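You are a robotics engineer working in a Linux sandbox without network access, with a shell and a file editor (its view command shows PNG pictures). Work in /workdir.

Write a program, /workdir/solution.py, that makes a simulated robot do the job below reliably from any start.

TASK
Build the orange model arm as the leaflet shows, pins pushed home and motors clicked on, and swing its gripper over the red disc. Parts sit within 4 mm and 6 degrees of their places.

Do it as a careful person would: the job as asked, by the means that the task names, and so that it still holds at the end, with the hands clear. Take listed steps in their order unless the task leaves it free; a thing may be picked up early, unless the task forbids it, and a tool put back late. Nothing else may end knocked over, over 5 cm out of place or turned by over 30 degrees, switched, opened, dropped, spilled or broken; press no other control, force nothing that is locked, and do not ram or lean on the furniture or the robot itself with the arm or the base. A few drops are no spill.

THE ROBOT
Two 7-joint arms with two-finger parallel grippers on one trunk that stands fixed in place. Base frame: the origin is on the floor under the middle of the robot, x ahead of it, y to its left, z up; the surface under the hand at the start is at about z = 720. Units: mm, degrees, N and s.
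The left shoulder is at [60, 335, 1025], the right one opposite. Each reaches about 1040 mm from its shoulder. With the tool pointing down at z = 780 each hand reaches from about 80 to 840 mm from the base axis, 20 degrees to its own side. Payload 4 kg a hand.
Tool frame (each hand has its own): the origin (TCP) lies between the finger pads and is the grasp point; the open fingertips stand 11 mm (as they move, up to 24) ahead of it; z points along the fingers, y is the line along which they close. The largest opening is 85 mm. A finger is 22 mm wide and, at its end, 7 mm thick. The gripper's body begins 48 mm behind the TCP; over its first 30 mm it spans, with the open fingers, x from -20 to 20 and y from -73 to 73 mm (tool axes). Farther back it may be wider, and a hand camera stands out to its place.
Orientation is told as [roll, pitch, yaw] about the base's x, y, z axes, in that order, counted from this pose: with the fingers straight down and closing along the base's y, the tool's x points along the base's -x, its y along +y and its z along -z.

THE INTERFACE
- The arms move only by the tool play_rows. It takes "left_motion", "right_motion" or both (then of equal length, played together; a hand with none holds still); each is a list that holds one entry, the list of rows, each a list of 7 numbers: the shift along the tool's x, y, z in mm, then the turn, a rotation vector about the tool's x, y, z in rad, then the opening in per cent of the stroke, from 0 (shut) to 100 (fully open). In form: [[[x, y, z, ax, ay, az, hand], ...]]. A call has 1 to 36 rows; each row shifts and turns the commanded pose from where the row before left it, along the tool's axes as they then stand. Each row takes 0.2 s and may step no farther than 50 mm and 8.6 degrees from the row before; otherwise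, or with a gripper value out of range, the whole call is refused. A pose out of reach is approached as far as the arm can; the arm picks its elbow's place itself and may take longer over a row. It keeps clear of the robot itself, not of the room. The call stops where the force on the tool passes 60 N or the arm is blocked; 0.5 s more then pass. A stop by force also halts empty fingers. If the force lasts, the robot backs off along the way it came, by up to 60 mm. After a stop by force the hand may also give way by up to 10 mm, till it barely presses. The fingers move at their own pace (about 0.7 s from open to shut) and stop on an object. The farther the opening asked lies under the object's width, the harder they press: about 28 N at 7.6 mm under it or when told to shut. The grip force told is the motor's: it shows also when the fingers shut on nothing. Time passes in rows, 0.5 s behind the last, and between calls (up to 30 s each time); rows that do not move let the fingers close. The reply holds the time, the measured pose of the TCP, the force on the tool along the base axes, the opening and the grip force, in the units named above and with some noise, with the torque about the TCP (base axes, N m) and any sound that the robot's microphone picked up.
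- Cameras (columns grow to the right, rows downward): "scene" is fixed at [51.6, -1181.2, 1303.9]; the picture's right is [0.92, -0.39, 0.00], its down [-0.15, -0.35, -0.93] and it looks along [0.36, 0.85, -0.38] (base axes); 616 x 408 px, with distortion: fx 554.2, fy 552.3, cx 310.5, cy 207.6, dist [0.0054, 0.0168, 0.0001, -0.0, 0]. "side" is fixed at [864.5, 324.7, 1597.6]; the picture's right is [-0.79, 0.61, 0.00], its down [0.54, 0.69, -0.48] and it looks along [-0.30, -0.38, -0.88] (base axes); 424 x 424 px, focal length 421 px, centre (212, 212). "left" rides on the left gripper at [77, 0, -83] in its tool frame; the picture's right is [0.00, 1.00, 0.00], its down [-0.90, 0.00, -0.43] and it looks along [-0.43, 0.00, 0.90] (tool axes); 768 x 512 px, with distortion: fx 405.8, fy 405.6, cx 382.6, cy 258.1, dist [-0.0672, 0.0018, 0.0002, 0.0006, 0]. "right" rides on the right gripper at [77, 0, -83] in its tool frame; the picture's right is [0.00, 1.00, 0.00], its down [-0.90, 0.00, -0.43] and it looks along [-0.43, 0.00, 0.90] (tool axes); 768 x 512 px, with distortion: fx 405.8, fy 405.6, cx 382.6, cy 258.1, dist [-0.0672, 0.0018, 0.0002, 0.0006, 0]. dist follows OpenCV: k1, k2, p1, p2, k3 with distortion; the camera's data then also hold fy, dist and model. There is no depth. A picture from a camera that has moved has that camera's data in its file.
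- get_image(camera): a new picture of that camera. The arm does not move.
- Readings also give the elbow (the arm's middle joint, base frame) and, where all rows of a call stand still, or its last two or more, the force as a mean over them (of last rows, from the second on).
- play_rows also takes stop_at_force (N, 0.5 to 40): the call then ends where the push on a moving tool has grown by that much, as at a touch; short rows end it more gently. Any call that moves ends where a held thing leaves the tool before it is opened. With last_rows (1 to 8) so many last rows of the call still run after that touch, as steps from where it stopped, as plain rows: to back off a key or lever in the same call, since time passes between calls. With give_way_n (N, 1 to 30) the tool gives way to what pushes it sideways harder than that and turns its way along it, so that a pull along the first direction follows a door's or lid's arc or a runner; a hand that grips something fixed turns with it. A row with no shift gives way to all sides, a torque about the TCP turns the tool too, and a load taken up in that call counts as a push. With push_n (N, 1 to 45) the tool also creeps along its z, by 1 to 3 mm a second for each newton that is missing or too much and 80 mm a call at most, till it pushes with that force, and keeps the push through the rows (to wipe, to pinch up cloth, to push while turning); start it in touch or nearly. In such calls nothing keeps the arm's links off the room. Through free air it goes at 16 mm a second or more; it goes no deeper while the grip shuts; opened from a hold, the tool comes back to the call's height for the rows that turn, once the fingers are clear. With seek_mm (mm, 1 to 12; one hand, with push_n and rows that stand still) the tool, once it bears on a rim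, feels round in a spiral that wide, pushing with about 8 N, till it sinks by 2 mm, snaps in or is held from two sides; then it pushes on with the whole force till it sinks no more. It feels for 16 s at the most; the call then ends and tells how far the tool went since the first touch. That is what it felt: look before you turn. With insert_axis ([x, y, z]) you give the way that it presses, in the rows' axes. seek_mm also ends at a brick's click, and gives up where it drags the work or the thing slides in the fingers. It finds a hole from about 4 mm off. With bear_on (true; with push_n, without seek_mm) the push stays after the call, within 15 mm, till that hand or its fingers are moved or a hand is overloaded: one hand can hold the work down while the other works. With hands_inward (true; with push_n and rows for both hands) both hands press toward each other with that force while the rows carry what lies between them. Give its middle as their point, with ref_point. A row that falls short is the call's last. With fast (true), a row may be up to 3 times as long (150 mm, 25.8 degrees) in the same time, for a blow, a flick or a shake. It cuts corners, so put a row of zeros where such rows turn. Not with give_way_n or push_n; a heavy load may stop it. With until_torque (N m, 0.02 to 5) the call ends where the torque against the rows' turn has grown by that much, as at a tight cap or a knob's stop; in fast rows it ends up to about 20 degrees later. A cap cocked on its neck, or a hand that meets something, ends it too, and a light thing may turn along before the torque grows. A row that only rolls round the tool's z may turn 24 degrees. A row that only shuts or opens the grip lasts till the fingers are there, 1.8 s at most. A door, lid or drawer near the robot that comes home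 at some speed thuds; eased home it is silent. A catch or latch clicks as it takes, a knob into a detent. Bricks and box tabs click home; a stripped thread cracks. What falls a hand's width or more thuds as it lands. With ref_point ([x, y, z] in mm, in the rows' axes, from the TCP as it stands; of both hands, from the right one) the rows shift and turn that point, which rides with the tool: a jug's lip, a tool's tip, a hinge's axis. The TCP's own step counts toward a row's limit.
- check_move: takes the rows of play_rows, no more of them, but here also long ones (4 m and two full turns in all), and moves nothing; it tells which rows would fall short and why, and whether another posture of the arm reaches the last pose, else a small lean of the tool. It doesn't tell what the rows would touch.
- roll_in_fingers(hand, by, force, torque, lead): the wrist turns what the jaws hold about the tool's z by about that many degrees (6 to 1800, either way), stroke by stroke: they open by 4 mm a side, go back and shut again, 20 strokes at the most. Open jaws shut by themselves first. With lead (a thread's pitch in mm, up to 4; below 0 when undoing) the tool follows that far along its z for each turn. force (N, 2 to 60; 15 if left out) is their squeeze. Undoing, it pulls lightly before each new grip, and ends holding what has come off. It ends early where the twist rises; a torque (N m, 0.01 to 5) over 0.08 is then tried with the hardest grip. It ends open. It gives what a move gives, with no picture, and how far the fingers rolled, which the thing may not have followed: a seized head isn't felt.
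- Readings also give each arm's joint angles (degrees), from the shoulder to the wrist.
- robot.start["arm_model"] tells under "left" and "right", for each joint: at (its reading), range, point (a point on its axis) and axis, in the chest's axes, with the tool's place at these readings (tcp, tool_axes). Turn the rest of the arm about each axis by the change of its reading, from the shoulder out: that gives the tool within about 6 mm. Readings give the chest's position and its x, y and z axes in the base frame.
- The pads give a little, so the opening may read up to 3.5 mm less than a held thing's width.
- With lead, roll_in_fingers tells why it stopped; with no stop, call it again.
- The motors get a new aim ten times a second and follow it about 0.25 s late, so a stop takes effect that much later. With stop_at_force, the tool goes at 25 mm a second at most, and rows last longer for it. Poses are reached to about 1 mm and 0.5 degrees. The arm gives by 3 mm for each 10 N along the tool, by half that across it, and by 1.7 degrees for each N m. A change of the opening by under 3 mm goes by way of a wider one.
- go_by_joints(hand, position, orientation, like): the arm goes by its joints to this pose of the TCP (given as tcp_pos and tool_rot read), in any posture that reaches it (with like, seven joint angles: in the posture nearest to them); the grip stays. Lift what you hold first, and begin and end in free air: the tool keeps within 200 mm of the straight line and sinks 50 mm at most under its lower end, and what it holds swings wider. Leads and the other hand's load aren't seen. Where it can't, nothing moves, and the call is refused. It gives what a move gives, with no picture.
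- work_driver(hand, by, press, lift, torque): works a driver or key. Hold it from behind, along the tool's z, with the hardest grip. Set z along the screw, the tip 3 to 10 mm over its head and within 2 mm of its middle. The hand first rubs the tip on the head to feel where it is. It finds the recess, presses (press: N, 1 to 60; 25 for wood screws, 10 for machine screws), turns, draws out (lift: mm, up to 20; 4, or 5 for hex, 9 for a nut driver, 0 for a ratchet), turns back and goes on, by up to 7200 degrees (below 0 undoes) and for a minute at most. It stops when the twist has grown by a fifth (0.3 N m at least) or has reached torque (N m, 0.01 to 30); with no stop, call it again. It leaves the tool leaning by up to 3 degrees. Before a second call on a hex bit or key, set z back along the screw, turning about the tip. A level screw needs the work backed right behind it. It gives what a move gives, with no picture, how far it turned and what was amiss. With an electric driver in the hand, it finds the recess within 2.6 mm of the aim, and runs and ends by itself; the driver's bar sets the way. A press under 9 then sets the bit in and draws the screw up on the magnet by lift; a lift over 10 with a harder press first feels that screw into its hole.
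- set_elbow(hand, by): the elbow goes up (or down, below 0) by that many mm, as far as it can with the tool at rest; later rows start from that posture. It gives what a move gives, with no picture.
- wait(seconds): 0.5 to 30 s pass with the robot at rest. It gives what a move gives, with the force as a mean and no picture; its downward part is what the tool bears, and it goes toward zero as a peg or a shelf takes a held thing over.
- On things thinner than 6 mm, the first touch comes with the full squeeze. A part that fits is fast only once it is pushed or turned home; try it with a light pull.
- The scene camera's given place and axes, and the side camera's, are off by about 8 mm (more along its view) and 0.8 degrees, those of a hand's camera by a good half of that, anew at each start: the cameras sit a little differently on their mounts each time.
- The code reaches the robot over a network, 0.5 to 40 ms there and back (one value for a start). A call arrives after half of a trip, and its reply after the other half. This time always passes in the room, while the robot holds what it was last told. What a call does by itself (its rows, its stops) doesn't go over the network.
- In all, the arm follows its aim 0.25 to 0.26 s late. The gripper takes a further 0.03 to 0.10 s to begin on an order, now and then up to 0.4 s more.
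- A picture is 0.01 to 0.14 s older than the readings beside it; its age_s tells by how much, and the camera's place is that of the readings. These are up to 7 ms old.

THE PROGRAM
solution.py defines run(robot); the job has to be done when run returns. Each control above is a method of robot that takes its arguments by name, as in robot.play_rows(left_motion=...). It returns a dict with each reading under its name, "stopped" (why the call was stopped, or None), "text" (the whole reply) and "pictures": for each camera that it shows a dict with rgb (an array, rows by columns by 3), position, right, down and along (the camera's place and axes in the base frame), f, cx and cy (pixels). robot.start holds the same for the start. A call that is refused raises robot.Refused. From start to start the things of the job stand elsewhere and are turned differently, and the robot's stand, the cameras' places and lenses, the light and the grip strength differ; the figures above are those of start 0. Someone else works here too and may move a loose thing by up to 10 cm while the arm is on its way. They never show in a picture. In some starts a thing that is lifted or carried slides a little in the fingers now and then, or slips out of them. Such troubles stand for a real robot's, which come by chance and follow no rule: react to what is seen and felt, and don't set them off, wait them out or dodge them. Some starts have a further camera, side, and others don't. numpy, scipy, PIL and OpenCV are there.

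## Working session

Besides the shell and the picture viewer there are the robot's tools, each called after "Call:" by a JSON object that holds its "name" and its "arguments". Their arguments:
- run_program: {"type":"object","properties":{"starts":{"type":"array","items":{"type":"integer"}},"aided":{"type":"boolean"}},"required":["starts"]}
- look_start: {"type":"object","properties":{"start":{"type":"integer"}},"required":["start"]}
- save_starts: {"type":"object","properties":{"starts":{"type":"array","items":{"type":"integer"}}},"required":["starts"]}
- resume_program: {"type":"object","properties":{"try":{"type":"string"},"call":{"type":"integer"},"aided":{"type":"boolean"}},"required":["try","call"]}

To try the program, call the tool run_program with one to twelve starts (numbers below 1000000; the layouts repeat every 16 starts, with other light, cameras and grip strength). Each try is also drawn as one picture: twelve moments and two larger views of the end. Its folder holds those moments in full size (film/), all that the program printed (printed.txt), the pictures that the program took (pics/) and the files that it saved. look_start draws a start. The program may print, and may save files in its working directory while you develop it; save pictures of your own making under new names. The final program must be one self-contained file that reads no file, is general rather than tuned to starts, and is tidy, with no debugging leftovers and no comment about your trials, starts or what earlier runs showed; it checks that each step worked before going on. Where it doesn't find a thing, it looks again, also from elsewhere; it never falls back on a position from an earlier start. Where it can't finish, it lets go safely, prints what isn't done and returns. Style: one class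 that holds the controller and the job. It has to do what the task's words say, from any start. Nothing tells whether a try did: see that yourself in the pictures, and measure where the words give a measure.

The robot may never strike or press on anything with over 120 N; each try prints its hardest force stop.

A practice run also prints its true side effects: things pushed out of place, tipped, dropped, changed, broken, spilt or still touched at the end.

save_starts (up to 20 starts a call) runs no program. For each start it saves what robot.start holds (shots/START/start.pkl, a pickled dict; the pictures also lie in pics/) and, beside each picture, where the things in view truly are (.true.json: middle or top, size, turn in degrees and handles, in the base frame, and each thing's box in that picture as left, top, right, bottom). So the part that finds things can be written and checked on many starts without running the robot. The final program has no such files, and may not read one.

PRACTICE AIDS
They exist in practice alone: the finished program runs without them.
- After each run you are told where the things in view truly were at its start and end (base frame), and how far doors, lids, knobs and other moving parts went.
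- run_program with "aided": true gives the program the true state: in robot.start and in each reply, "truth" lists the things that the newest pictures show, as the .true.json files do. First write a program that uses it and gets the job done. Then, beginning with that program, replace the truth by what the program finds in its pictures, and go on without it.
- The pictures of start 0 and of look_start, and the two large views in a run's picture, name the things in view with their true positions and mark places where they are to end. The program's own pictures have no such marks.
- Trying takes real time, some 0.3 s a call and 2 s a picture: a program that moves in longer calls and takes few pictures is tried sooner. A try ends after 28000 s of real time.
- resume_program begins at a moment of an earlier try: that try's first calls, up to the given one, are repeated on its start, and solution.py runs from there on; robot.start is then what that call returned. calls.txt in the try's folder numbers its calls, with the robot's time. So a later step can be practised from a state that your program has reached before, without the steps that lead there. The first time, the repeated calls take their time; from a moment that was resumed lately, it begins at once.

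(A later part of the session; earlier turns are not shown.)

View /workdir/v/a.png

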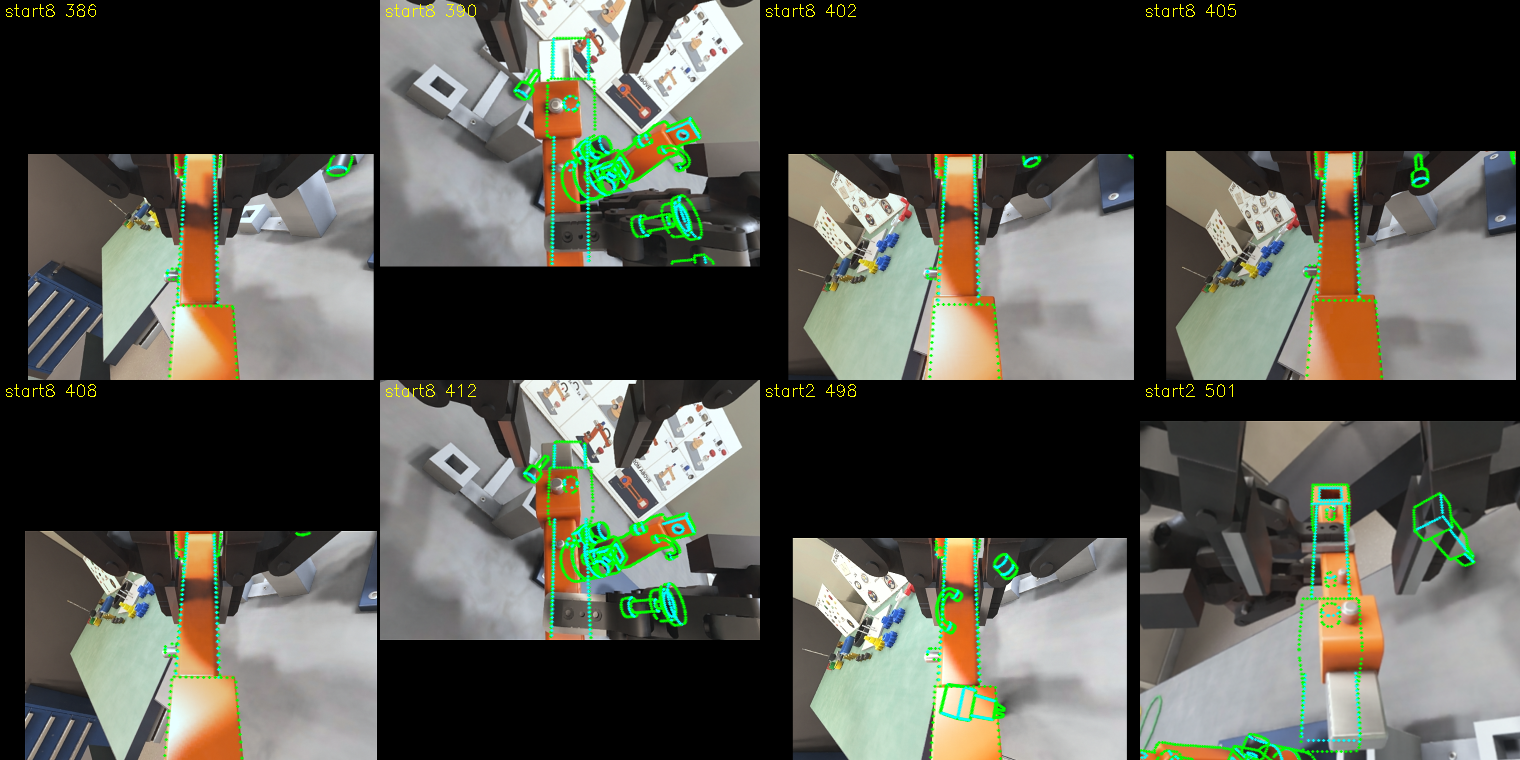

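```bash
cd /workdir && wc -l src/*.py && cat dev/mk.sh && cat src/g_builder.py
```

```text
   250 src/a_geometry.py
    67 src/b_arm.py
   138 src/c_vision.py
   118 src/d_parts.py
   125 src/e_kit.py
   248 src/f_search.py
   293 src/g_builder.py
   255 src/h_seeing.py
   159 src/i_planning.py
   422 src/j_handling.py
    84 src/k_job.py
  2159 total
#!/bin/bash
cd /workdir; cat src/[a-k]_*.py dev/harness.py "$@" > solution.py; python3 -m py_compile solution.py; rm -rf __pycache__


# ---------------------------------------------------------------- the job

OTHER = {"left": "right", "right": "left"}
OPEN = 85.0
HOVER = 70.0
ASIDE = -25.0
FIXTURES = ("plate", "stand", "leaflet")
SWINGING = ("turret", "lower arm", "forearm")
SEEN, FOUND, SURE = 0.4, 0.5, 0.65  # how well the pictures bear out a pose
BENCH = np.array([(-340, -240), (500, 300)])  # corners of this workplace in the plate's axes

# How sure a pose is before a fit: mm along and degrees about three axes.
RESTING = (15, 15, 0.03, 0.03, 0.03, 12)
LEANING = (8, 8, 8, 10, 10, 10)
GRIPPED = (3, 0.3, 3, 1, 6, 1)
SEATED = (1, 1, 0.03, 1, 1, 3)
SWUNG = (3, 3, 1, 1.5, 1.5, 3)
SWAYED = (3, 3, 1.5, 3, 3, 4)

# How far from a thing's outline each step of a fit looks for edges (pixels).
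NEAR = (8, 5, 3, 2, 2)
WIDE = (12, 10, 8, 6, 4, 2.5, 2, 2)

STILL = (np.zeros(3),)  # the path of a hand that stays where it is
NOTHING = SimpleNamespace(pose=None, score=0.0, share=0.0)


class Stuck(Exception):
    """The job cannot go on."""


def cheapest(costs, judge, bound=np.inf):
    """The best option below the bound, where judge(k) makes option k with a cost of at least costs[k], or None."""
    best = None
    for k in np.argsort(costs):
        if costs[k] >= bound:
            break
        option = judge(k)
        if option and option.cost < bound:
            best, bound = option, option.cost
    return best


def grid(xs, ys, zs):
    return np.stack(np.meshgrid(xs, ys, zs), -1).reshape(-1, 3).astype(float)


def backed(T, distance):
    """A tool pose drawn back along the fingers."""
    return T @ shift(z=-distance)


class Builder:
    """Finds the parts of the model arm, puts them together as the leaflet shows, and swings the arm over the disc."""

    def __init__(self, robot):
        self.robot, self.reading = robot, robot.start
        self.kit = make_kit()
        self.arms = {hand: measure_arm(robot.start, hand) for hand in SIDE}
        self.aim = {hand: self.tool(hand) for hand in SIDE}
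        self.opening = dict.fromkeys(SIDE, OPEN)
        self.mounts = {hand: inverse(self.aim[hand]) @ told_pose(robot.start["pictures"][hand]) for hand in SIDE}
        self.table = 720.0
        self.unknown_height = 265.0
        self.places = {}
        self.held = {}
        self.missing = {}
        self.built = []
        self.unfastened = set()
        self.recent = []
        self.shunned = []
        self.misses = dict.fromkeys(STEP, 0)
        self.clicks = 0

    # ------------------------------------------------------------ moving

    def tool(self, hand):
        return from_angles(self.reading[hand + "_tcp_pos"], self.reading[hand + "_tool_rot"])

    def width(self, hand):
        return float(np.clip(self.reading[hand + "_grip_width"], 0, OPEN))

    def holder(self, name):
        return next((hand for hand, load in self.held.items() if load.name == name), None)

    def rows(self, hand, poses):
        chain = [self.aim[hand], *poses]
        return {hand + "_motion": [[[*map(float, to_step(inverse(a) @ b)), 100 * self.opening[hand] / OPEN]
                                    for a, b in zip(chain, poses)]]}

    def play(self, hand, poses, **options):
        """Runs the tool through the poses. False if it was stopped, fell short or lost its load."""
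        for first in range(0, len(poses), 36):
            self.reading = self.robot.play_rows(**self.rows(hand, poses[first:first + 36]), **options)
            self.clicks += sum("heard" in line and ("snap" in line or "click" in line)
                               for line in self.reading["text"].splitlines())
            through = not self.reading["stopped"] and "out of reach" not in self.reading["text"]
            self.aim[hand] = poses[first:first + 36][-1] if through and "push_n" not in options else self.tool(hand)
            if hand in self.held and not through and self.width(hand) < self.held[hand].width - 5:
                self.reading = self.robot.wait(seconds=0.7)
            for each in [each for each in self.held if self.width(each) < 2.5]:
                name = self.held.pop(each).name
                print(f"The {name} slipped out of the fingers.")
                self.missing[name], through = shift(*self.tool(each)[:2, 3], self.table) @ self.kit[name].rests[0], False
            if not through:
                return False
        return True

    @staticmethod
    def line(A, B, pace=40.0, long_way=False):
        distance, degrees = apart(A, B)
        count = max(distance / pace, (360 - degrees if long_way else degrees) / 7, 1)
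        while True:
            poses = between(A, B, int(np.ceil(count)), long_way)
            if max(apart(a, b)[1] for a, b in zip([A, *poses], poses)) < 8.3:
                return list(poses)
            count *= 1.15

    def move(self, hand, T, pace=20.0, **options):
        return self.play(hand, self.line(self.aim[hand], T, pace), **options)

    def set_fingers(self, hand, opening):
        if abs(opening - self.opening[hand]) > 0.5:
            self.opening[hand] = float(opening)
            self.play(hand, [self.aim[hand]] * 2)

    def creep(self, hand, T, way, stages):
        """Comes up to T along a way, correcting at each stage what friction in the joints has left over."""
        for count, back in enumerate((*stages, 0, 0, 0)):
            now = self.tool(hand)
            error = T[:3, 3] - now[:3, 3]
            if count > len(stages) and np.linalg.norm(np.cross(error, way)) < 0.45 and abs(error @ way) < 1:
                break
            self.aim[hand] = now
            if not self.move(hand, shift(*(-way * back)) @ T, 10, stop_at_force=6):
                return False
        return True

    def strain(self, hand, poses):
        """What it costs the arm to hold each pose: tilt, joints near their limits, reaching across. inf: out of reach."""
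        arm, poses = self.arms[hand], np.asarray(poses)
        flat = poses.reshape(-1, 4, 4)
        cost = np.full(len(flat), np.inf)
        wrist = flat[:, :3, 3] - arm.hand * flat[:, :3, 2]
        tilt, across = angle(flat[:, :3, 2], -Z), -arm.side * wrist[:, 1]
        near = (np.linalg.norm(wrist - arm.shoulder, axis=1) < arm.upper + arm.fore) & (tilt < 125) & (across < 260)
        if near.any():
            bent = postures(arm, flat[near])
            room = (bent.room - abs(np.degrees(SWIVELS) - 25) / 15).max(1)
            room = np.minimum(room, arm.limits[6, 1] - abs(bent.joints[:, USUAL, 6]))
            cost[near] = np.where(room > 3, (tilt[near] / 35) ** 2 + ramp(room, 15, 3) * 3
                                  + ramp(across[near], -150, 260) * 1.5, np.inf)
        return cost.reshape(poses.shape[:-2])

    def scenery(self, *but):
        """Shape and pose of every known thing."""
        poses = {**self.places, **{load.name: self.tool(hand) @ inverse(load.pose) for hand, load in self.held.items()}}
        return [(self.kit[name].form, T) for name, T in poses.items() if name not in but]

    def obstacles(self, *but):
        """Points on every thing, a missing one where it was last, and fences where the neighbours' work begins."""
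        clouds = [placed(self.kit[name], T) for name, T in {**self.places, **self.missing}.items() if name not in but]
        for xs in ((-420, -440), (500, 520, 560, 600)) if "plate" in self.places else ():
            fence = apply(self.places["plate"], grid(xs, np.arange(-100, 400, 15), np.arange(10, 101, 15)))
            clouds.append(SimpleNamespace(**extent(fence)))
        return clouds

    def height(self, form, T):
        return (form.points @ T[2, :3]).min() + T[2, 3] - self.table - self.unknown_height

    def bodies(self, hand, T):
        """The hand, and its load if it has one, each with its pose when the tool is at T."""
        loads = [self.held[hand]] if hand in self.held else []
        return [(hand_body(2 * round(self.width(hand) / 2)), T)] + [(self.kit[load.name], T @ inverse(load.pose))
                                                                    for load in loads]

    def clearance(self, hand, T, clouds, limit):
        """How far the hand and its load would stay from the clouds and the table."""
        for body, P in self.bodies(hand, T):
            limit = least_gap(body.form, P, clouds, min(limit, self.height(body.form, P)))
        return limit

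    def leg_maker(self, hand, start, goal, margin):
        """A function that gives the poses from A to B if the arm reaches them and keeps the margin, or else None."""
        arm, other = self.arms[hand], OTHER[hand]
        clouds = self.obstacles() + [placed(body, T) for body, T in self.bodies(other, self.tool(other))]
        ends = [(T, min(8, self.clearance(hand, T, clouds, 10) - 1.5)) for T in (start, goal)]
        least = min(1, postures(arm, start).room.max() - 1)

        def clear(T):
            need = min(margin, *(room + margin / 50 * (np.linalg.norm((T - end)[:2, 3]) + apart(T, end)[1])
                                 for end, room in ends))
            return self.clearance(hand, T, clouds, need + 1) > need

        def leg(A, B):
            for long_way in (False, True):
                poses = self.line(A, B, 16 + margin, long_way)
                bent = postures(arm, [A] + poses)
                if bent.room.max(1).min() >= least and abs(np.diff(bent.joints[:, USUAL, 6])).max() < 200:
                    return poses if all(clear(T) for first in (2, 0, 1, 3) for T in poses[::-1][first::4]) else None

        return leg

    def routes(self, hand, start, goal, detours):
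        """Ways from start to goal that keep clear of things: straight; up, across and down; or by random detours."""
        def joined(corners):
            legs = []
            for A, B in zip(corners, corners[1:]):
                legs.append(leg(A, B) if max(apart(A, B)) > 0.01 else [])
                if legs[-1] is None:
                    return []
            return [[T for poses in legs for T in poses + poses[-1:]]]

        leg = self.leg_maker(hand, start, goal, 22)
        yield from joined([start, goal])
        for lift in (0, 30, 60, 100, 150, 210):
            top = max(start[2, 3], goal[2, 3]) + lift
            yield from joined([start, *(shift(z=top - T[2, 3]) @ T for T in (start, goal)), goal])
        random, trees = np.random.default_rng(len(self.shunned)), ([[start]], [[goal]])
        for margin in (22, 14, 9, 9) if detours else ():
            leg = self.leg_maker(hand, start, goal, margin)
            for side in 50 * (0, 1):
                chain, far = trees[side][random.integers(len(trees[side]))], trees[1 - side]
                inward = unit((self.arms[hand].shoulder - chain[-1][:3, 3]) * (1, 1, 0))
                way = random.uniform(30, 130) * (0.4 * inward + 0.4 * Z + random.normal(0, 0.5, 3))
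                turned = between(chain[-1], far[0][0], 8, random.random() < 0.2)[random.integers(8)]
                T = pose(chain[-1][:3, 3] + way, (turned if random.random() < 0.4 else chain[-1])[:3, :3])
                if leg(chain[-1], T):
                    trees[side].append(chain + [T])
                    for rest in [far[0], far[-1], min(far, key=lambda each: sum(apart(each[-1], T)))][:len(far)]:
                        if leg(T, rest[-1]):
                            corners = (chain + [T] + rest[::-1])[::1 - 2 * side]
                            for k in range(len(corners) - 2, 0, -1):
                                if leg(corners[k - 1], corners[k + 1]):
                                    del corners[k]
                            yield from joined(corners)

    def reachable(self, hand, poses):
        try:
            reply = self.robot.check_move(**self.rows(hand, poses[:-2][::-(len(poses) // 34 + 1)][::-1] + poses[-2:]))
        except self.robot.Refused:
            return False
        return not reply.get(hand + " hand would fall short")

    def route(self, hand, goal, beyond=(), detours=False):
        """The first of the routes to the goal that the arm can follow, on to the poses beyond; or None."""
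        if apart(self.aim[hand], self.tool(hand))[0] > 3:
            self.aim[hand] = self.tool(hand)
        return next((poses for poses in itertools.islice(self.routes(hand, self.aim[hand], goal, detours), 8 if detours else 3)
                     if self.reachable(hand, poses + [goal, *beyond])), None)

    def home(self, hand):
        return from_angles((440, 520 * SIDE[hand], self.table + 390), (0, 0, 70 * SIDE[hand]))

    def flipped(self, hand):
        """Whether an arm's wrist or shoulder has flipped over, so that its joints end elsewhere than usual."""
        usual, joints = postures(self.arms[hand], self.tool(hand)).joints[0], self.reading[hand + "_joint angles"]
        return joints[5] < 0 or abs(usual - joints).max(1).min() > 70

    def unwind(self, hand):
        """Brings a flipped arm back into its usual posture, after swinging it up and aside about its shoulder."""
        start, goal, shoulder = self.tool(hand), self.home(hand), pose(self.arms[hand].shoulder)
        here, there = apply(inverse(shoulder), [start[:3, 3], goal[:3, 3]])
        for part, rise in itertools.product((1, 0.6, 0.3, 0), (0, 50, -40)):
            if not self.flipped(hand):
                return
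            toward = np.r_[(here + part * (there - here))[:2], there[2] + rise + 50 * (1 - part)]
            poses = self.route(hand, shoulder @ aligned(here, toward) @ inverse(shoulder) @ start)
            if poses is not None and self.play(hand, poses) and self.flipped(hand):
                with contextlib.suppress(self.robot.Refused):
                    self.reading = self.robot.go_by_joints(
                        hand=hand, position=goal[:3, 3].tolist(), orientation=to_angles(goal).tolist(),
                        like=postures(self.arms[hand], goal).joints[0, USUAL].tolist())
                    self.aim[hand] = self.tool(hand)

    def travel(self, hand, goal, *beyond):
        """Takes the hand through free air to the goal. False if it doesn't get there or loses its load."""
        loaded, poses = hand in self.held, self.route(hand, goal, beyond)
        if poses is None:
            self.unwind(hand)
            poses = self.route(hand, goal, beyond, detours=True)
        if poses is None:
            self.shunned.append((hand, goal))
            return False
        return self.play(hand, poses) and apart(self.tool(hand), goal)[0] < 8 and loaded == (hand in self.held)

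    def park(self, hand):
        """Takes a hand out of the other's way."""
        if apart(self.tool(hand), self.home(hand))[0] > 30 and self.travel(hand, self.home(hand)):
            self.unwind(hand)
        return apart(self.tool(hand), self.home(hand))[0] <= 30
```

```bash
cd /workdir && cat src/h_seeing.py src/i_planning.py
```

```text
    # ------------------------------------------------------------ seeing

    def view_of(self, hand, picture):
        view, other = make_view(picture), OTHER[hand]
        view.hand, view.tool, view.camera = hand, self.tool(hand), self.tool(hand) @ self.mounts[hand]
        view.screens = [(shape(hand_shape(round(self.width(hand))).solids[:8]), view.tool, 0.5),
                        (hand_shape(round(self.width(other))), self.tool(other), 1.5)]
        return view

    def look(self, hand):
        """A new picture. The last few are kept until the model is touched again."""
        self.recent = self.recent[-5:] + [self.view_of(hand, self.robot.get_image(camera=hand)["pictures"][hand])]
        return self.recent[-1]

    def look_at(self, target, distance, unlike=(), hands=tuple(SIDE), slants=(10, 30), ways=range(0, 360, 30), name=None,
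                along=None):
        """A picture of a spot, from a free place that differs from the views given: a list of one view, or of none.

        name: the thing at the spot. along: a line that the camera should look along.
        """
        eyes = [turn(Z, way) @ turn(Y, slant) @ shift(z=distance) for slant in slants for way in ways]
        poses = np.array([pose(target) @ eye @ turn(X, 180) @ roll @ inverse(CAMERA) for eye in eyes for roll in ROUND[::2]])
        hands = [hand for hand in hands if hand not in self.held]
        spots, form = target + grid(*[(-12, 12)] * 2, (0, 15)), hand_shape(round(OPEN))
        clouds = self.obstacles() + [placed(body, T) for hand in self.held for body, T in self.bodies(hand, self.tool(hand))]
        screens = [(hand_shape(round(self.width(hand))), self.tool(hand), 1.5) for hand in self.held]
        costs, sights = [np.zeros(0)], unit((poses @ CAMERA)[:, :3, 3] - target)
        for hand in hands:
            cost = self.strain(hand, poses) + np.array([np.dot(apart(self.aim[hand], T), (1 / 400, 1 / 120)) for T in poses])
            if along is not None:
                cost += 8 * (1 - abs(sights @ along))
            for view in unlike:
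                cost += 4 * ramp(angle(sights, view.camera[:3, 3] - target), 45, 10)
                cost += 3 * (view.hand == hand) * ramp(np.array([apart(view.tool, T)[1] for T in poses]), 90, 20)
            costs.append(cost)
        costs = np.concatenate(costs)

        def judge(k):
            hand, T = hands[k // len(poses)], poses[k % len(poses)]
            eye = SimpleNamespace(screens=screens, camera=T @ CAMERA)
            if min(least_gap(form, T, clouds, 26), self.height(form, T)) > 25:
                return SimpleNamespace(k=k, hand=hand, pose=T,
                                       cost=costs[k] + 8 * covered(eye, spots, self.scenery(name, "plate")).mean())

        for _ in range(3):
            best = cheapest(costs, judge)
            if best is None:
                break
            if (OTHER[best.hand] in self.held or self.park(OTHER[best.hand])) and self.travel(best.hand, best.pose):
                self.set_fingers(best.hand, OPEN)
                return [self.look(best.hand)]
            costs[best.k] = np.inf
        return []

    def middle(self, name, T=None):
        return apply(self.places[name] if T is None else T, self.kit[name].form.middle)

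    def refine(self, name, views, T, spread, reaches=(6, 4, 2.5, 2, 2), axes=None):
        """Fits a thing to the views from pose T; the spread is along the room's axes, or those given."""
        thing, others = self.kit[name], self.scenery(name)
        frame = inverse(T) @ (pose(self.middle(name, T)) if axes is None else axes)
        views = best_views(views, apply(T, thing.cloud[::len(thing.cloud) // 20]))
        T = fit(views, thing.form, T, spread, others, reaches, frame)
        score, share = rate(views, thing, T, others)
        return SimpleNamespace(pose=T, score=score, share=share)

    def overlaps(self, name, T):
        """Whether a thing at T would lie deep in the table or in another known thing."""
        thing = self.kit[name]
        cloud = apply(T, np.vstack([thing.cloud[::5], *(s.middle for s in thing.form.solids)]))
        return cloud[:, 2].min() < self.table - 3 or any(gap(form, P, cloud, 0) < -3.5 for form, P in self.scenery(name))

    def settle_on(self, name, views, T):
        """The best fit near T: lying flat, or else leaning on something."""
        best = self.refine(name, views, T, RESTING, NEAR)
        if 0.15 < best.score < 0.8 and name not in FIXTURES:
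            if least_gap(self.kit[name].form, best.pose, self.obstacles(name), 6) < 6:
                leaning = self.refine(name, views, best.pose, LEANING, WIDE)
                if leaning.score > best.score + 0.05:
                    return leaning
        return best

    def search(self, name, views, rests, effort=1):
        """Looks for a thing in the views, lying on the table or the plate in one of the rests."""
        thing = self.kit[name]
        shrink = 4 if thing.form.radius > 100 else 2
        pitch = 2.0 * shrink
        spots = grid(np.arange(340, 1050 if name == "leaflet" else 980, pitch), np.arange(-750, 700, pitch), [self.table])
        if "plate" in self.places and name != "plate":
            x, y, _ = apply(inverse(self.places["plate"]), spots).T
            spots[:, 2] += 10 * ((abs(x - 70) < 125) & (abs(y) < 60))
            spots = spots[(x > BENCH[0, 0] - 60) & (x < BENCH[1, 0]) & (y > BENCH[0, 1])]
        best = NOTHING
        for rest in rests if views else ():
            rest = shift(*-apply(rest, thing.form.middle)[:2]) @ rest
            radius = np.linalg.norm(apply(rest, thing.form.points)[:, :2], axis=1).max()
            repeats = sum(angle(twin[:3, :3] @ rest[2, :3], rest[2, :3]) < 1 for twin in thing.twins)
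            yaws = np.arange(0, 360 / repeats, min(15, np.degrees(1.5 * pitch / radius)))
            if name in FIXTURES:
                yaws = yaws[abs((yaws - heading(X if name == "leaflet" else -Y) + 180) % 360 - 180) < 25]
            for T in match(views, thing, [turn(Z, yaw) @ rest for yaw in yaws], spots, shrink, self.scenery(name), effort):
                found = self.settle_on(name, views, T)
                if found.score > best.score and found.share > 0.45 and not self.overlaps(name, found.pose):
                    best = found
                if best.score > (0.75 if len(rests) == 1 else 0.82):
                    return best
        return self.polish(name, views, best) if best.score > 0.3 else best

    def search_tumbled(self, name, views, near):
        """Looks about a spot for a part that has fallen and lies on something or leans on it."""
        thing, best = self.kit[name], NOTHING
        pitch = max(thing.form.radius / 10, 4)
        spots = near + grid(*[np.arange(-250, 251, pitch)] * 2, np.arange(10, 120, pitch))
        for T in match_tumbled(views, thing, spots, self.scenery(name)):
            found = self.refine(name, views, T, LEANING, WIDE)
            if found.score > best.score and found.share > 0.9 and not self.overlaps(name, found.pose):
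                best = found
        return best

    def polish(self, name, views, found):
        """Starts a fit anew from a little to each side, in case it has caught on a neighbouring edge."""
        along = unit(found.pose[:3, np.argmax(self.kit[name].form.reach * (abs(found.pose[2, :3]) < 0.7))] * (1, 1, 0))
        nudged = [self.refine(name, views, shift(*(5 * sign * way)) @ found.pose, RESTING, (4, 3, 2, 2))
                  for way in (along, np.cross(Z, along)) for sign in (1, -1)]
        return max([found] + nudged, key=lambda each: each.score)

    def recognise(self, name, views, effort=1):
        """The best pose of a part in the views: lying as usual, in the rack if it is a pin, or in any other way."""
        rests, options = self.kit[name].rests, []
        for slot in RACK if "pin" in name else ():
            found = self.refine(name, views, self.places["stand"] @ slot, (3, 3, 1, 4, 4, 4))
            if found.score > FOUND and not any(
                    other != name and self.kit[other] is self.kit[name] and misfit(self.kit[name], T, found.pose) < 10
                    for other, T in self.places.items()):
                return found
        options.append(self.search(name, views, rests[:1], effort))
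        if options[0].score < 0.68 and effort > 1:
            options.append(self.search(name, views, rests[1:], effort))
        return max(options, key=lambda found: found.score)

    def right_way_up(self, name, views, T):
        """Of a flat, round part at T and the same turned over, the pose that a look at its face bears out."""
        over, marked = FACES[name]
        views = views + self.look_at(self.middle(name, T), 260, slants=(15, 35, 55), along=T[:3, 2])
        poses = [self.refine(name, views, P, LEANING, WIDE).pose for P in (T, T @ over)]
        return max(poses, key=lambda P: marks_seen(views, marked, P))

    def find(self, name):
        """Looks for a missing part from ever new places: around where it was last, then all over the bench."""
        near, views = np.r_[self.middle(name, self.missing[name])[:2], self.table], []
        tour = sorted(apply(self.places["plate"], grid((-230, 70, 370), (-110, 130), [0])),
                      key=lambda spot: np.linalg.norm(spot - near))
        form = self.kit[name].form
        self.unknown_height = np.clip(2 * form.radius, 60, 120)
        for target in 3 * [near] + 2 * tour:
            views = views[-4:] + self.look_at(target, 380, views[-4:])
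            if STEP[name].parent in ("plate", *self.built) and self.seen_at_seat(STEP[name]):
                break
            found = self.recognise(name, views[-2:], 2)
            if found.score < SURE and len(views) > 1:
                found = max(found, self.search_tumbled(name, views[-3:], target), key=lambda each: each.score)
            if found.score > 0.35:
                views += self.look_at(self.middle(name, found.pose), 255 + form.radius / 2, views[-2:], slants=(15, 35))
                found = max(self.settle_on(name, views[-3:], found.pose), self.recognise(name, views[-3:], 2),
                            key=lambda each: each.score)
            if found.score > FOUND and found.share > 0.9:
                T = self.right_way_up(name, views[-2:], found.pose) if name in FACES else found.pose
                self.places[name] = shift(z=max(self.table - apply(T, form.points)[:, 2].min(), 0)) @ T
                break
        else:
            raise Stuck(f"the {name} was not found")
        self.unknown_height = 0.0
        del self.missing[name]
        self.check_around(views[-3:], name)

    def lose(self, name):
        """Notes that a part is not where it was thought to be, and so is nothing that stood on it."""
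        for each in [each.name for each in STEPS if each.parent == name and each.name in self.built]:
            self.lose(each)
        self.missing[name] = self.places.pop(name)
        self.built = [each for each in self.built if each != name]
        self.unfastened.discard(name)

    def check_around(self, views, but):
        """Follows the loose parts that the views show well, and notes those that are gone."""
        for name in [name for name in self.places if name not in (but, *FIXTURES, *self.built)]:
            score, share = rate(views, self.kit[name], self.places[name], self.scenery(name))
            if share > 0.8 and score < 0.3:
                found = self.refine(name, views, self.places[name], RESTING, (10, 6, 4, 2.5, 2))
                if found.score > FOUND:
                    self.places[name] = found.pose
                elif found.score < 0.3:
                    self.lose(name)

    def gauge(self, views, names, reaches, seen=None):
        """Fits the mounts of both cameras, the table's height and the named things to the views."""
        for reach in reaches:
            things = [(self.kit[name].form, self.places[name]) for name in names]
            self.mounts, poses, rise = calibrate(views, things, self.mounts, reach, seen)
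            self.places.update(zip(names, poses))
            self.table, seen = self.table + rise, None
            for view in views:
                view.camera = view.tool @ self.mounts[view.hand]

    def find_fixture(self, name, views, target, distance, **aspect):
        """Finds the plate, the stand or the leaflet in the last views, taking more of them if need be."""
        for count in range(6):
            found = [self.search(name, [view], self.kit[name].rests, 2) for view in views[-1 if count else 0:]]
            if any(each.score > 0.4 for each in found):
                self.places[name] = max(found, key=lambda each: each.score).pose
                return views
            views = views + self.look_at(target + 150 * Y * (0, 1, -1)[count % 3], distance, views, **aspect)
        raise Stuck(f"the {name} was not found")

    def tour(self):
        """Finds the plate and the leaflet, then takes pictures of the plate from all sides and of the whole bench."""
        views = [self.view_of(hand, self.robot.start["pictures"][hand]) for hand in SIDE]
        views = self.find_fixture("plate", views, np.array([620, 0, self.table]), 480)
        centre, gauges = self.middle("plate"), []
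        views += self.find_fixture("leaflet", [], np.array([880, centre[1], self.table + 100]), 540,
                                   hands=["right"], slants=(45, 55), ways=(165, 180, 195))
        self.unknown_height = 120.0
        for hand, x in (("right", 760), ("right", 450), ("right", None), ("left", None), ("left", 450), ("left", 760)):
            if x:
                views += self.look_at(np.array([x, centre[1] + 300 * SIDE[hand], self.table]), 400, [], [hand], (10, 25, 40))
            else:
                for _ in range(3):
                    gauges += self.look_at(centre, 320, gauges, [hand], (15, 30))
        return views, gauges

    def survey(self, views, gauges):
        """Gauges both hand cameras on the plate, finds every part, and gauges the cameras again on them all."""
        seen = [self.refine("plate", [view], self.places["plate"], (15, 15, 15, 1.5, 1.5, 3),
                            (24, 16, 10, 6, 4, 2.5, 2)).pose for view in gauges]
        self.gauge(gauges, ["plate"], (2, 4, 3, 2), seen)
        views = views + gauges
        for view in views:
            view.camera = view.tool @ self.mounts[view.hand]
        self.places["leaflet"] = self.refine("leaflet", views, self.places["leaflet"], RESTING, (14, 9, 6, 4, 2.5)).pose
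        self.places["leaflet"][2, 3] = self.table
        stand = self.refine("stand", views, self.places["plate"] @ shift(-220, -15), RESTING)
        if stand.score > 0.35:
            self.places["stand"] = stand.pose
        else:
            self.find_fixture("stand", views, stand.pose[:3, 3], 330)
        self.gauge(views, ["plate", "stand"], (4, 2.5))
        for effort, least in ((1, 0.62), (3, FOUND)):
            for name in [name for name in self.kit if name not in self.places]:
                found = self.recognise(name, views, effort)
                if found.score > least:
                    self.places[name] = found.pose
            self.gauge(views, [name for name in self.places if name != "leaflet"], (2.5, 2))
        self.missing = {name: pose(self.middle("plate")) for name in self.kit if name not in self.places}
        self.unknown_height = 0.0

    # ------------------------------------------------------------ planning

    def seat(self, step):
        """Where a part belongs. The arm is built swung aside, so that it stands clear of the disc."""
        if step.name == "turret" and step.name not in self.built:
            return pose(self.places[step.parent][:3, 3], self.places["plate"][:3, :3]) @ step.seat @ turn(Z, ASIDE)
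        return self.places[step.parent] @ step.seat

    def berth(self, step):
        """Where the hand leaves a part: in its seat, or standing proud of it where the fingers need the room."""
        return self.seat(step) @ shift(*(-step.proud * step.way))

    def stance(self, grip, T, cost, clouds, own, path):
        """Checks a tool pose at a part: room for the shut hand along the path, and for the open one to come or go."""
        shut, room = hand_shape(round(grip.width)), 8.0
        if self.height(shut, T) < 2:
            return None
        for offset in path:
            room = least_gap(shut, shift(*offset) @ T, clouds, room)
            if room < 1.5:
                return None
        options = []
        for spare, extra in zip(grip.spares, (0, 0.2, 0.5)):
            opening, free = min(OPEN, grip.width + spare), room
            for back, cramped in ((0, None), (10, None), (22, None), (35, 3.5), (50, 2.5), (HOVER, 0)):
                free = least_gap(hand_shape(round(opening)), backed(T, back), clouds + [own], free)
                if free < 1.5:
                    break
                if cramped is not None:
                    options.append(SimpleNamespace(grip=grip, pose=T, opening=opening, hover=back,
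                                                   cost=cost + extra + cramped + 3 * ramp(free, 8, 1.5)))
            if free == room:
                break
        return min(options, key=lambda option: option.cost, default=None)

    def stances(self, hand, name, P, grips, path=STILL, but=()):
        """For a part at pose P: a floor for the cost of each grip, and a function that gives a grip's best stance."""
        thing = self.kit[name]
        clouds, own = self.obstacles(name, *but), placed(thing, P)
        poses = P @ thing.twins @ np.array([grip.pose for grip in grips])[:, None]
        costs = self.strain(hand, poses)

        def judge(g, k):
            stance = self.stance(grips[g], poses[g, k], costs[g, k], clouds, own, path)
            if stance:
                stance.twin, ends = thing.twins[k], [backed(stance.pose, stance.hover), shift(*path[-1]) @ stance.pose]
                shunned = any(each == hand and max(apart(end, bad)) < 25 for each, bad in self.shunned for end in ends)
                return None if shunned or np.isinf(self.strain(hand, ends).max()) else stance

        return costs.min(1), functools.lru_cache(None)(lambda g: cheapest(costs[g], functools.partial(judge, g)))

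    def way_in(self, step, P):
        """The shifts by which a part stands off its seat on its way in."""
        return [-back * (P[:3, :3] @ step.way) for back in (0, 8, 18, step.depth + 5, step.depth + 30)]

    @staticmethod
    def shortlist(grips, stances, count):
        """The best few stances, each costed with its grip."""
        floors, best = stances
        floors, found = floors + [grip.cost for grip in grips], []
        for g in np.argsort(floors):
            if np.isinf(floors[g]) or len(found) == count:
                break
            found += [SimpleNamespace(**{**vars(stance), "cost": stance.cost + grips[g].cost})
                      for stance in [best(g)] if stance]
        return found

    def meeting(self, name, giver, given, taken):
        """Where in the air two hands can both hold a part by these tool poses in its axes."""
        apart_axis = aligned(unit(given[:3, 2] - taken[:3, 2]), -SIDE[giver] * Y)
        centred = shift(*-(given[:3, 3] + taken[:3, 3]) / 2)
        poses = np.array([pose(spot) @ turn(Z, yaw) @ turn(Y, pitch) @ apart_axis @ centred
                          for spot in grid((480, 600), (-80, 80), self.table + np.array((150, 300)))
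                          for yaw in (-25, 0, 25) for pitch in range(0, 360, 15)])
        costs = (self.strain(giver, poses @ given) + self.strain(OTHER[giver], poses @ taken)
                 + (poses[:, 2, 3] - self.table) / 300)
        clouds, form = self.obstacles(name), hand_shape(50)

        def judge(k):
            P = poses[k]
            ends = {giver: P @ given, OTHER[giver]: P @ taken}
            bodies = [(self.kit[name].form, P)] + [(form, backed(T, back)) for T in ends.values() for back in (0, HOVER)]
            if (all(min(self.height(body, T), least_gap(body, T, clouds, 31)) > 30 for body, T in bodies)
                    and all(self.strain(hand, backed(T, HOVER)) < np.inf for hand, T in ends.items())):
                return SimpleNamespace(pose=P, cost=costs[k])

        return cheapest(costs, judge)

    def plan_passing(self, name, giver, picks, puts, bound):
        """The best hand-over that leads from one of the picks to one of the other hand's puts."""
        thing = self.kit[name]
        triples = [(pick, put, twin @ put.grip.pose) for pick in picks for put in puts
                   for twin in thing.twins[::2 if thing.is_round else 1]]
        spreads = np.array([angle(pick.grip.pose[:3, 2], taken[:3, 2]) for pick, _, taken in triples])
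        costs = np.array([pick.cost + put.cost for pick, put, _ in triples]) + np.where(
            spreads > 55, 3 + (spreads / 90) ** 2, np.inf)

        def judge(k):
            pick, put, taken = triples[k]
            given, opening, room = pick.grip.pose, min(OPEN, put.grip.width + 16), 8.0
            for giving, taking, backs in ((pick.grip.width, opening, ((0, 0), (0, 15), (0, 40))),
                                          (min(OPEN, pick.grip.width + 12), put.grip.width, ((0, 0), (15, 0), (40, 0)))):
                for giver_back, taker_back in backs:
                    room = gap(hand_shape(round(taking)), inverse(backed(given, giver_back)) @ backed(taken, taker_back),
                               hand_body(2 * round(giving / 2)).cloud, room)
                    if room < 3:
                        return None
            meeting = self.meeting(name, giver, given, taken)
            return meeting and SimpleNamespace(
                hand=giver, pick=pick, taken=hold(taken, put.grip.width), opening=opening,
                meeting=meeting.pose, cost=costs[k] + 2 * ramp(room, 8, 3) + max(meeting.cost - 6, 0) / 4)

        return cheapest(costs, judge, bound)

    def plan(self, name, P, path, grips):
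        """How to take a lying part so that it can be brought to pose P: by one hand, or by way of the other."""
        squared, best = [hold(grip.square, grip.width, grip.cost) for grip in grips], None
        picks = {hand: self.stances(hand, name, self.places[name], grips) for hand in SIDE}
        puts = {hand: self.stances(hand, name, P, squared, path) for hand in SIDE}
        for hand in SIDE:
            def judge(g):
                pick = picks[hand][1](g)
                put = pick and puts[hand][1](g)
                return put and SimpleNamespace(hand=hand, pick=pick, cost=grips[g].cost + pick.cost + put.cost)

            floors = picks[hand][0] + puts[hand][0] + [grip.cost for grip in grips]
            best = cheapest(floors, judge, best.cost if best else np.inf) or best
        for hand in SIDE if grips is self.kit[name].grips and (best is None or best.cost > 8) else ():
            best = self.plan_passing(name, hand, self.shortlist(grips, picks[hand], 25),
                                     self.shortlist(grips, puts[OTHER[hand]], 25), best.cost - 2 if best else np.inf) or best
        return best

    def free_spots(self, name):
        """Poses on the bench, the best first, where a part would lie well clear of the edges and of everything else."""
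        thing, plate = self.kit[name], self.places["plate"]
        others = cKDTree(np.vstack([cloud.points[::3, :2] for cloud in self.obstacles(name)]))
        spots = apply(plate, grid(np.arange(-280, 441, 30), np.arange(-190, 171, 30), [0]))
        spots = spots[(spots[:, 0] > 400) & (spots[:, 0] < 750)]
        beside_model = np.linalg.norm(spots - plate[:3, 3], axis=1)
        poses, costs = [], []
        for order, rest in enumerate(thing.rests):
            for yaw in range(0, 1 if thing.is_round and abs(rest[2, 2]) > 0.99 else 360, 45):
                T = turn(Z, yaw) @ shift(*-apply(rest, thing.form.middle)[:2]) @ rest
                points = spots[:, None] + apply(T, thing.cloud[::len(thing.cloud) // 60])
                flat = apply(inverse(plate), points)[..., :2]
                room = np.minimum(others.query(points[..., :2])[0],
                                  np.minimum(flat - BENCH[0], BENCH[1] - flat).min(-1) - 25).min(1)
                cost = abs(beside_model - 220) / 8 - np.minimum(room, 65) + 15 * min(order, 2)
                for k in [k for k in np.argsort(cost) if room[k] > 15][:5]:
                    poses.append(pose(spots[k]) @ T)
                    costs.append(cost[k])
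        return [poses[k] for k in np.argsort(costs)]

    def loose_near(self, form, poses, within, *but):
        """The loose parts, the nearest first, that lie so near to a shape at any of the poses."""
        gaps = {name: min(gap(form, P, placed(self.kit[name], T).points, within) for P in poses)
                for name, T in self.places.items() if name not in (*FIXTURES, *self.built, *but)}
        return sorted((name for name in gaps if gaps[name] < within), key=gaps.get)
```

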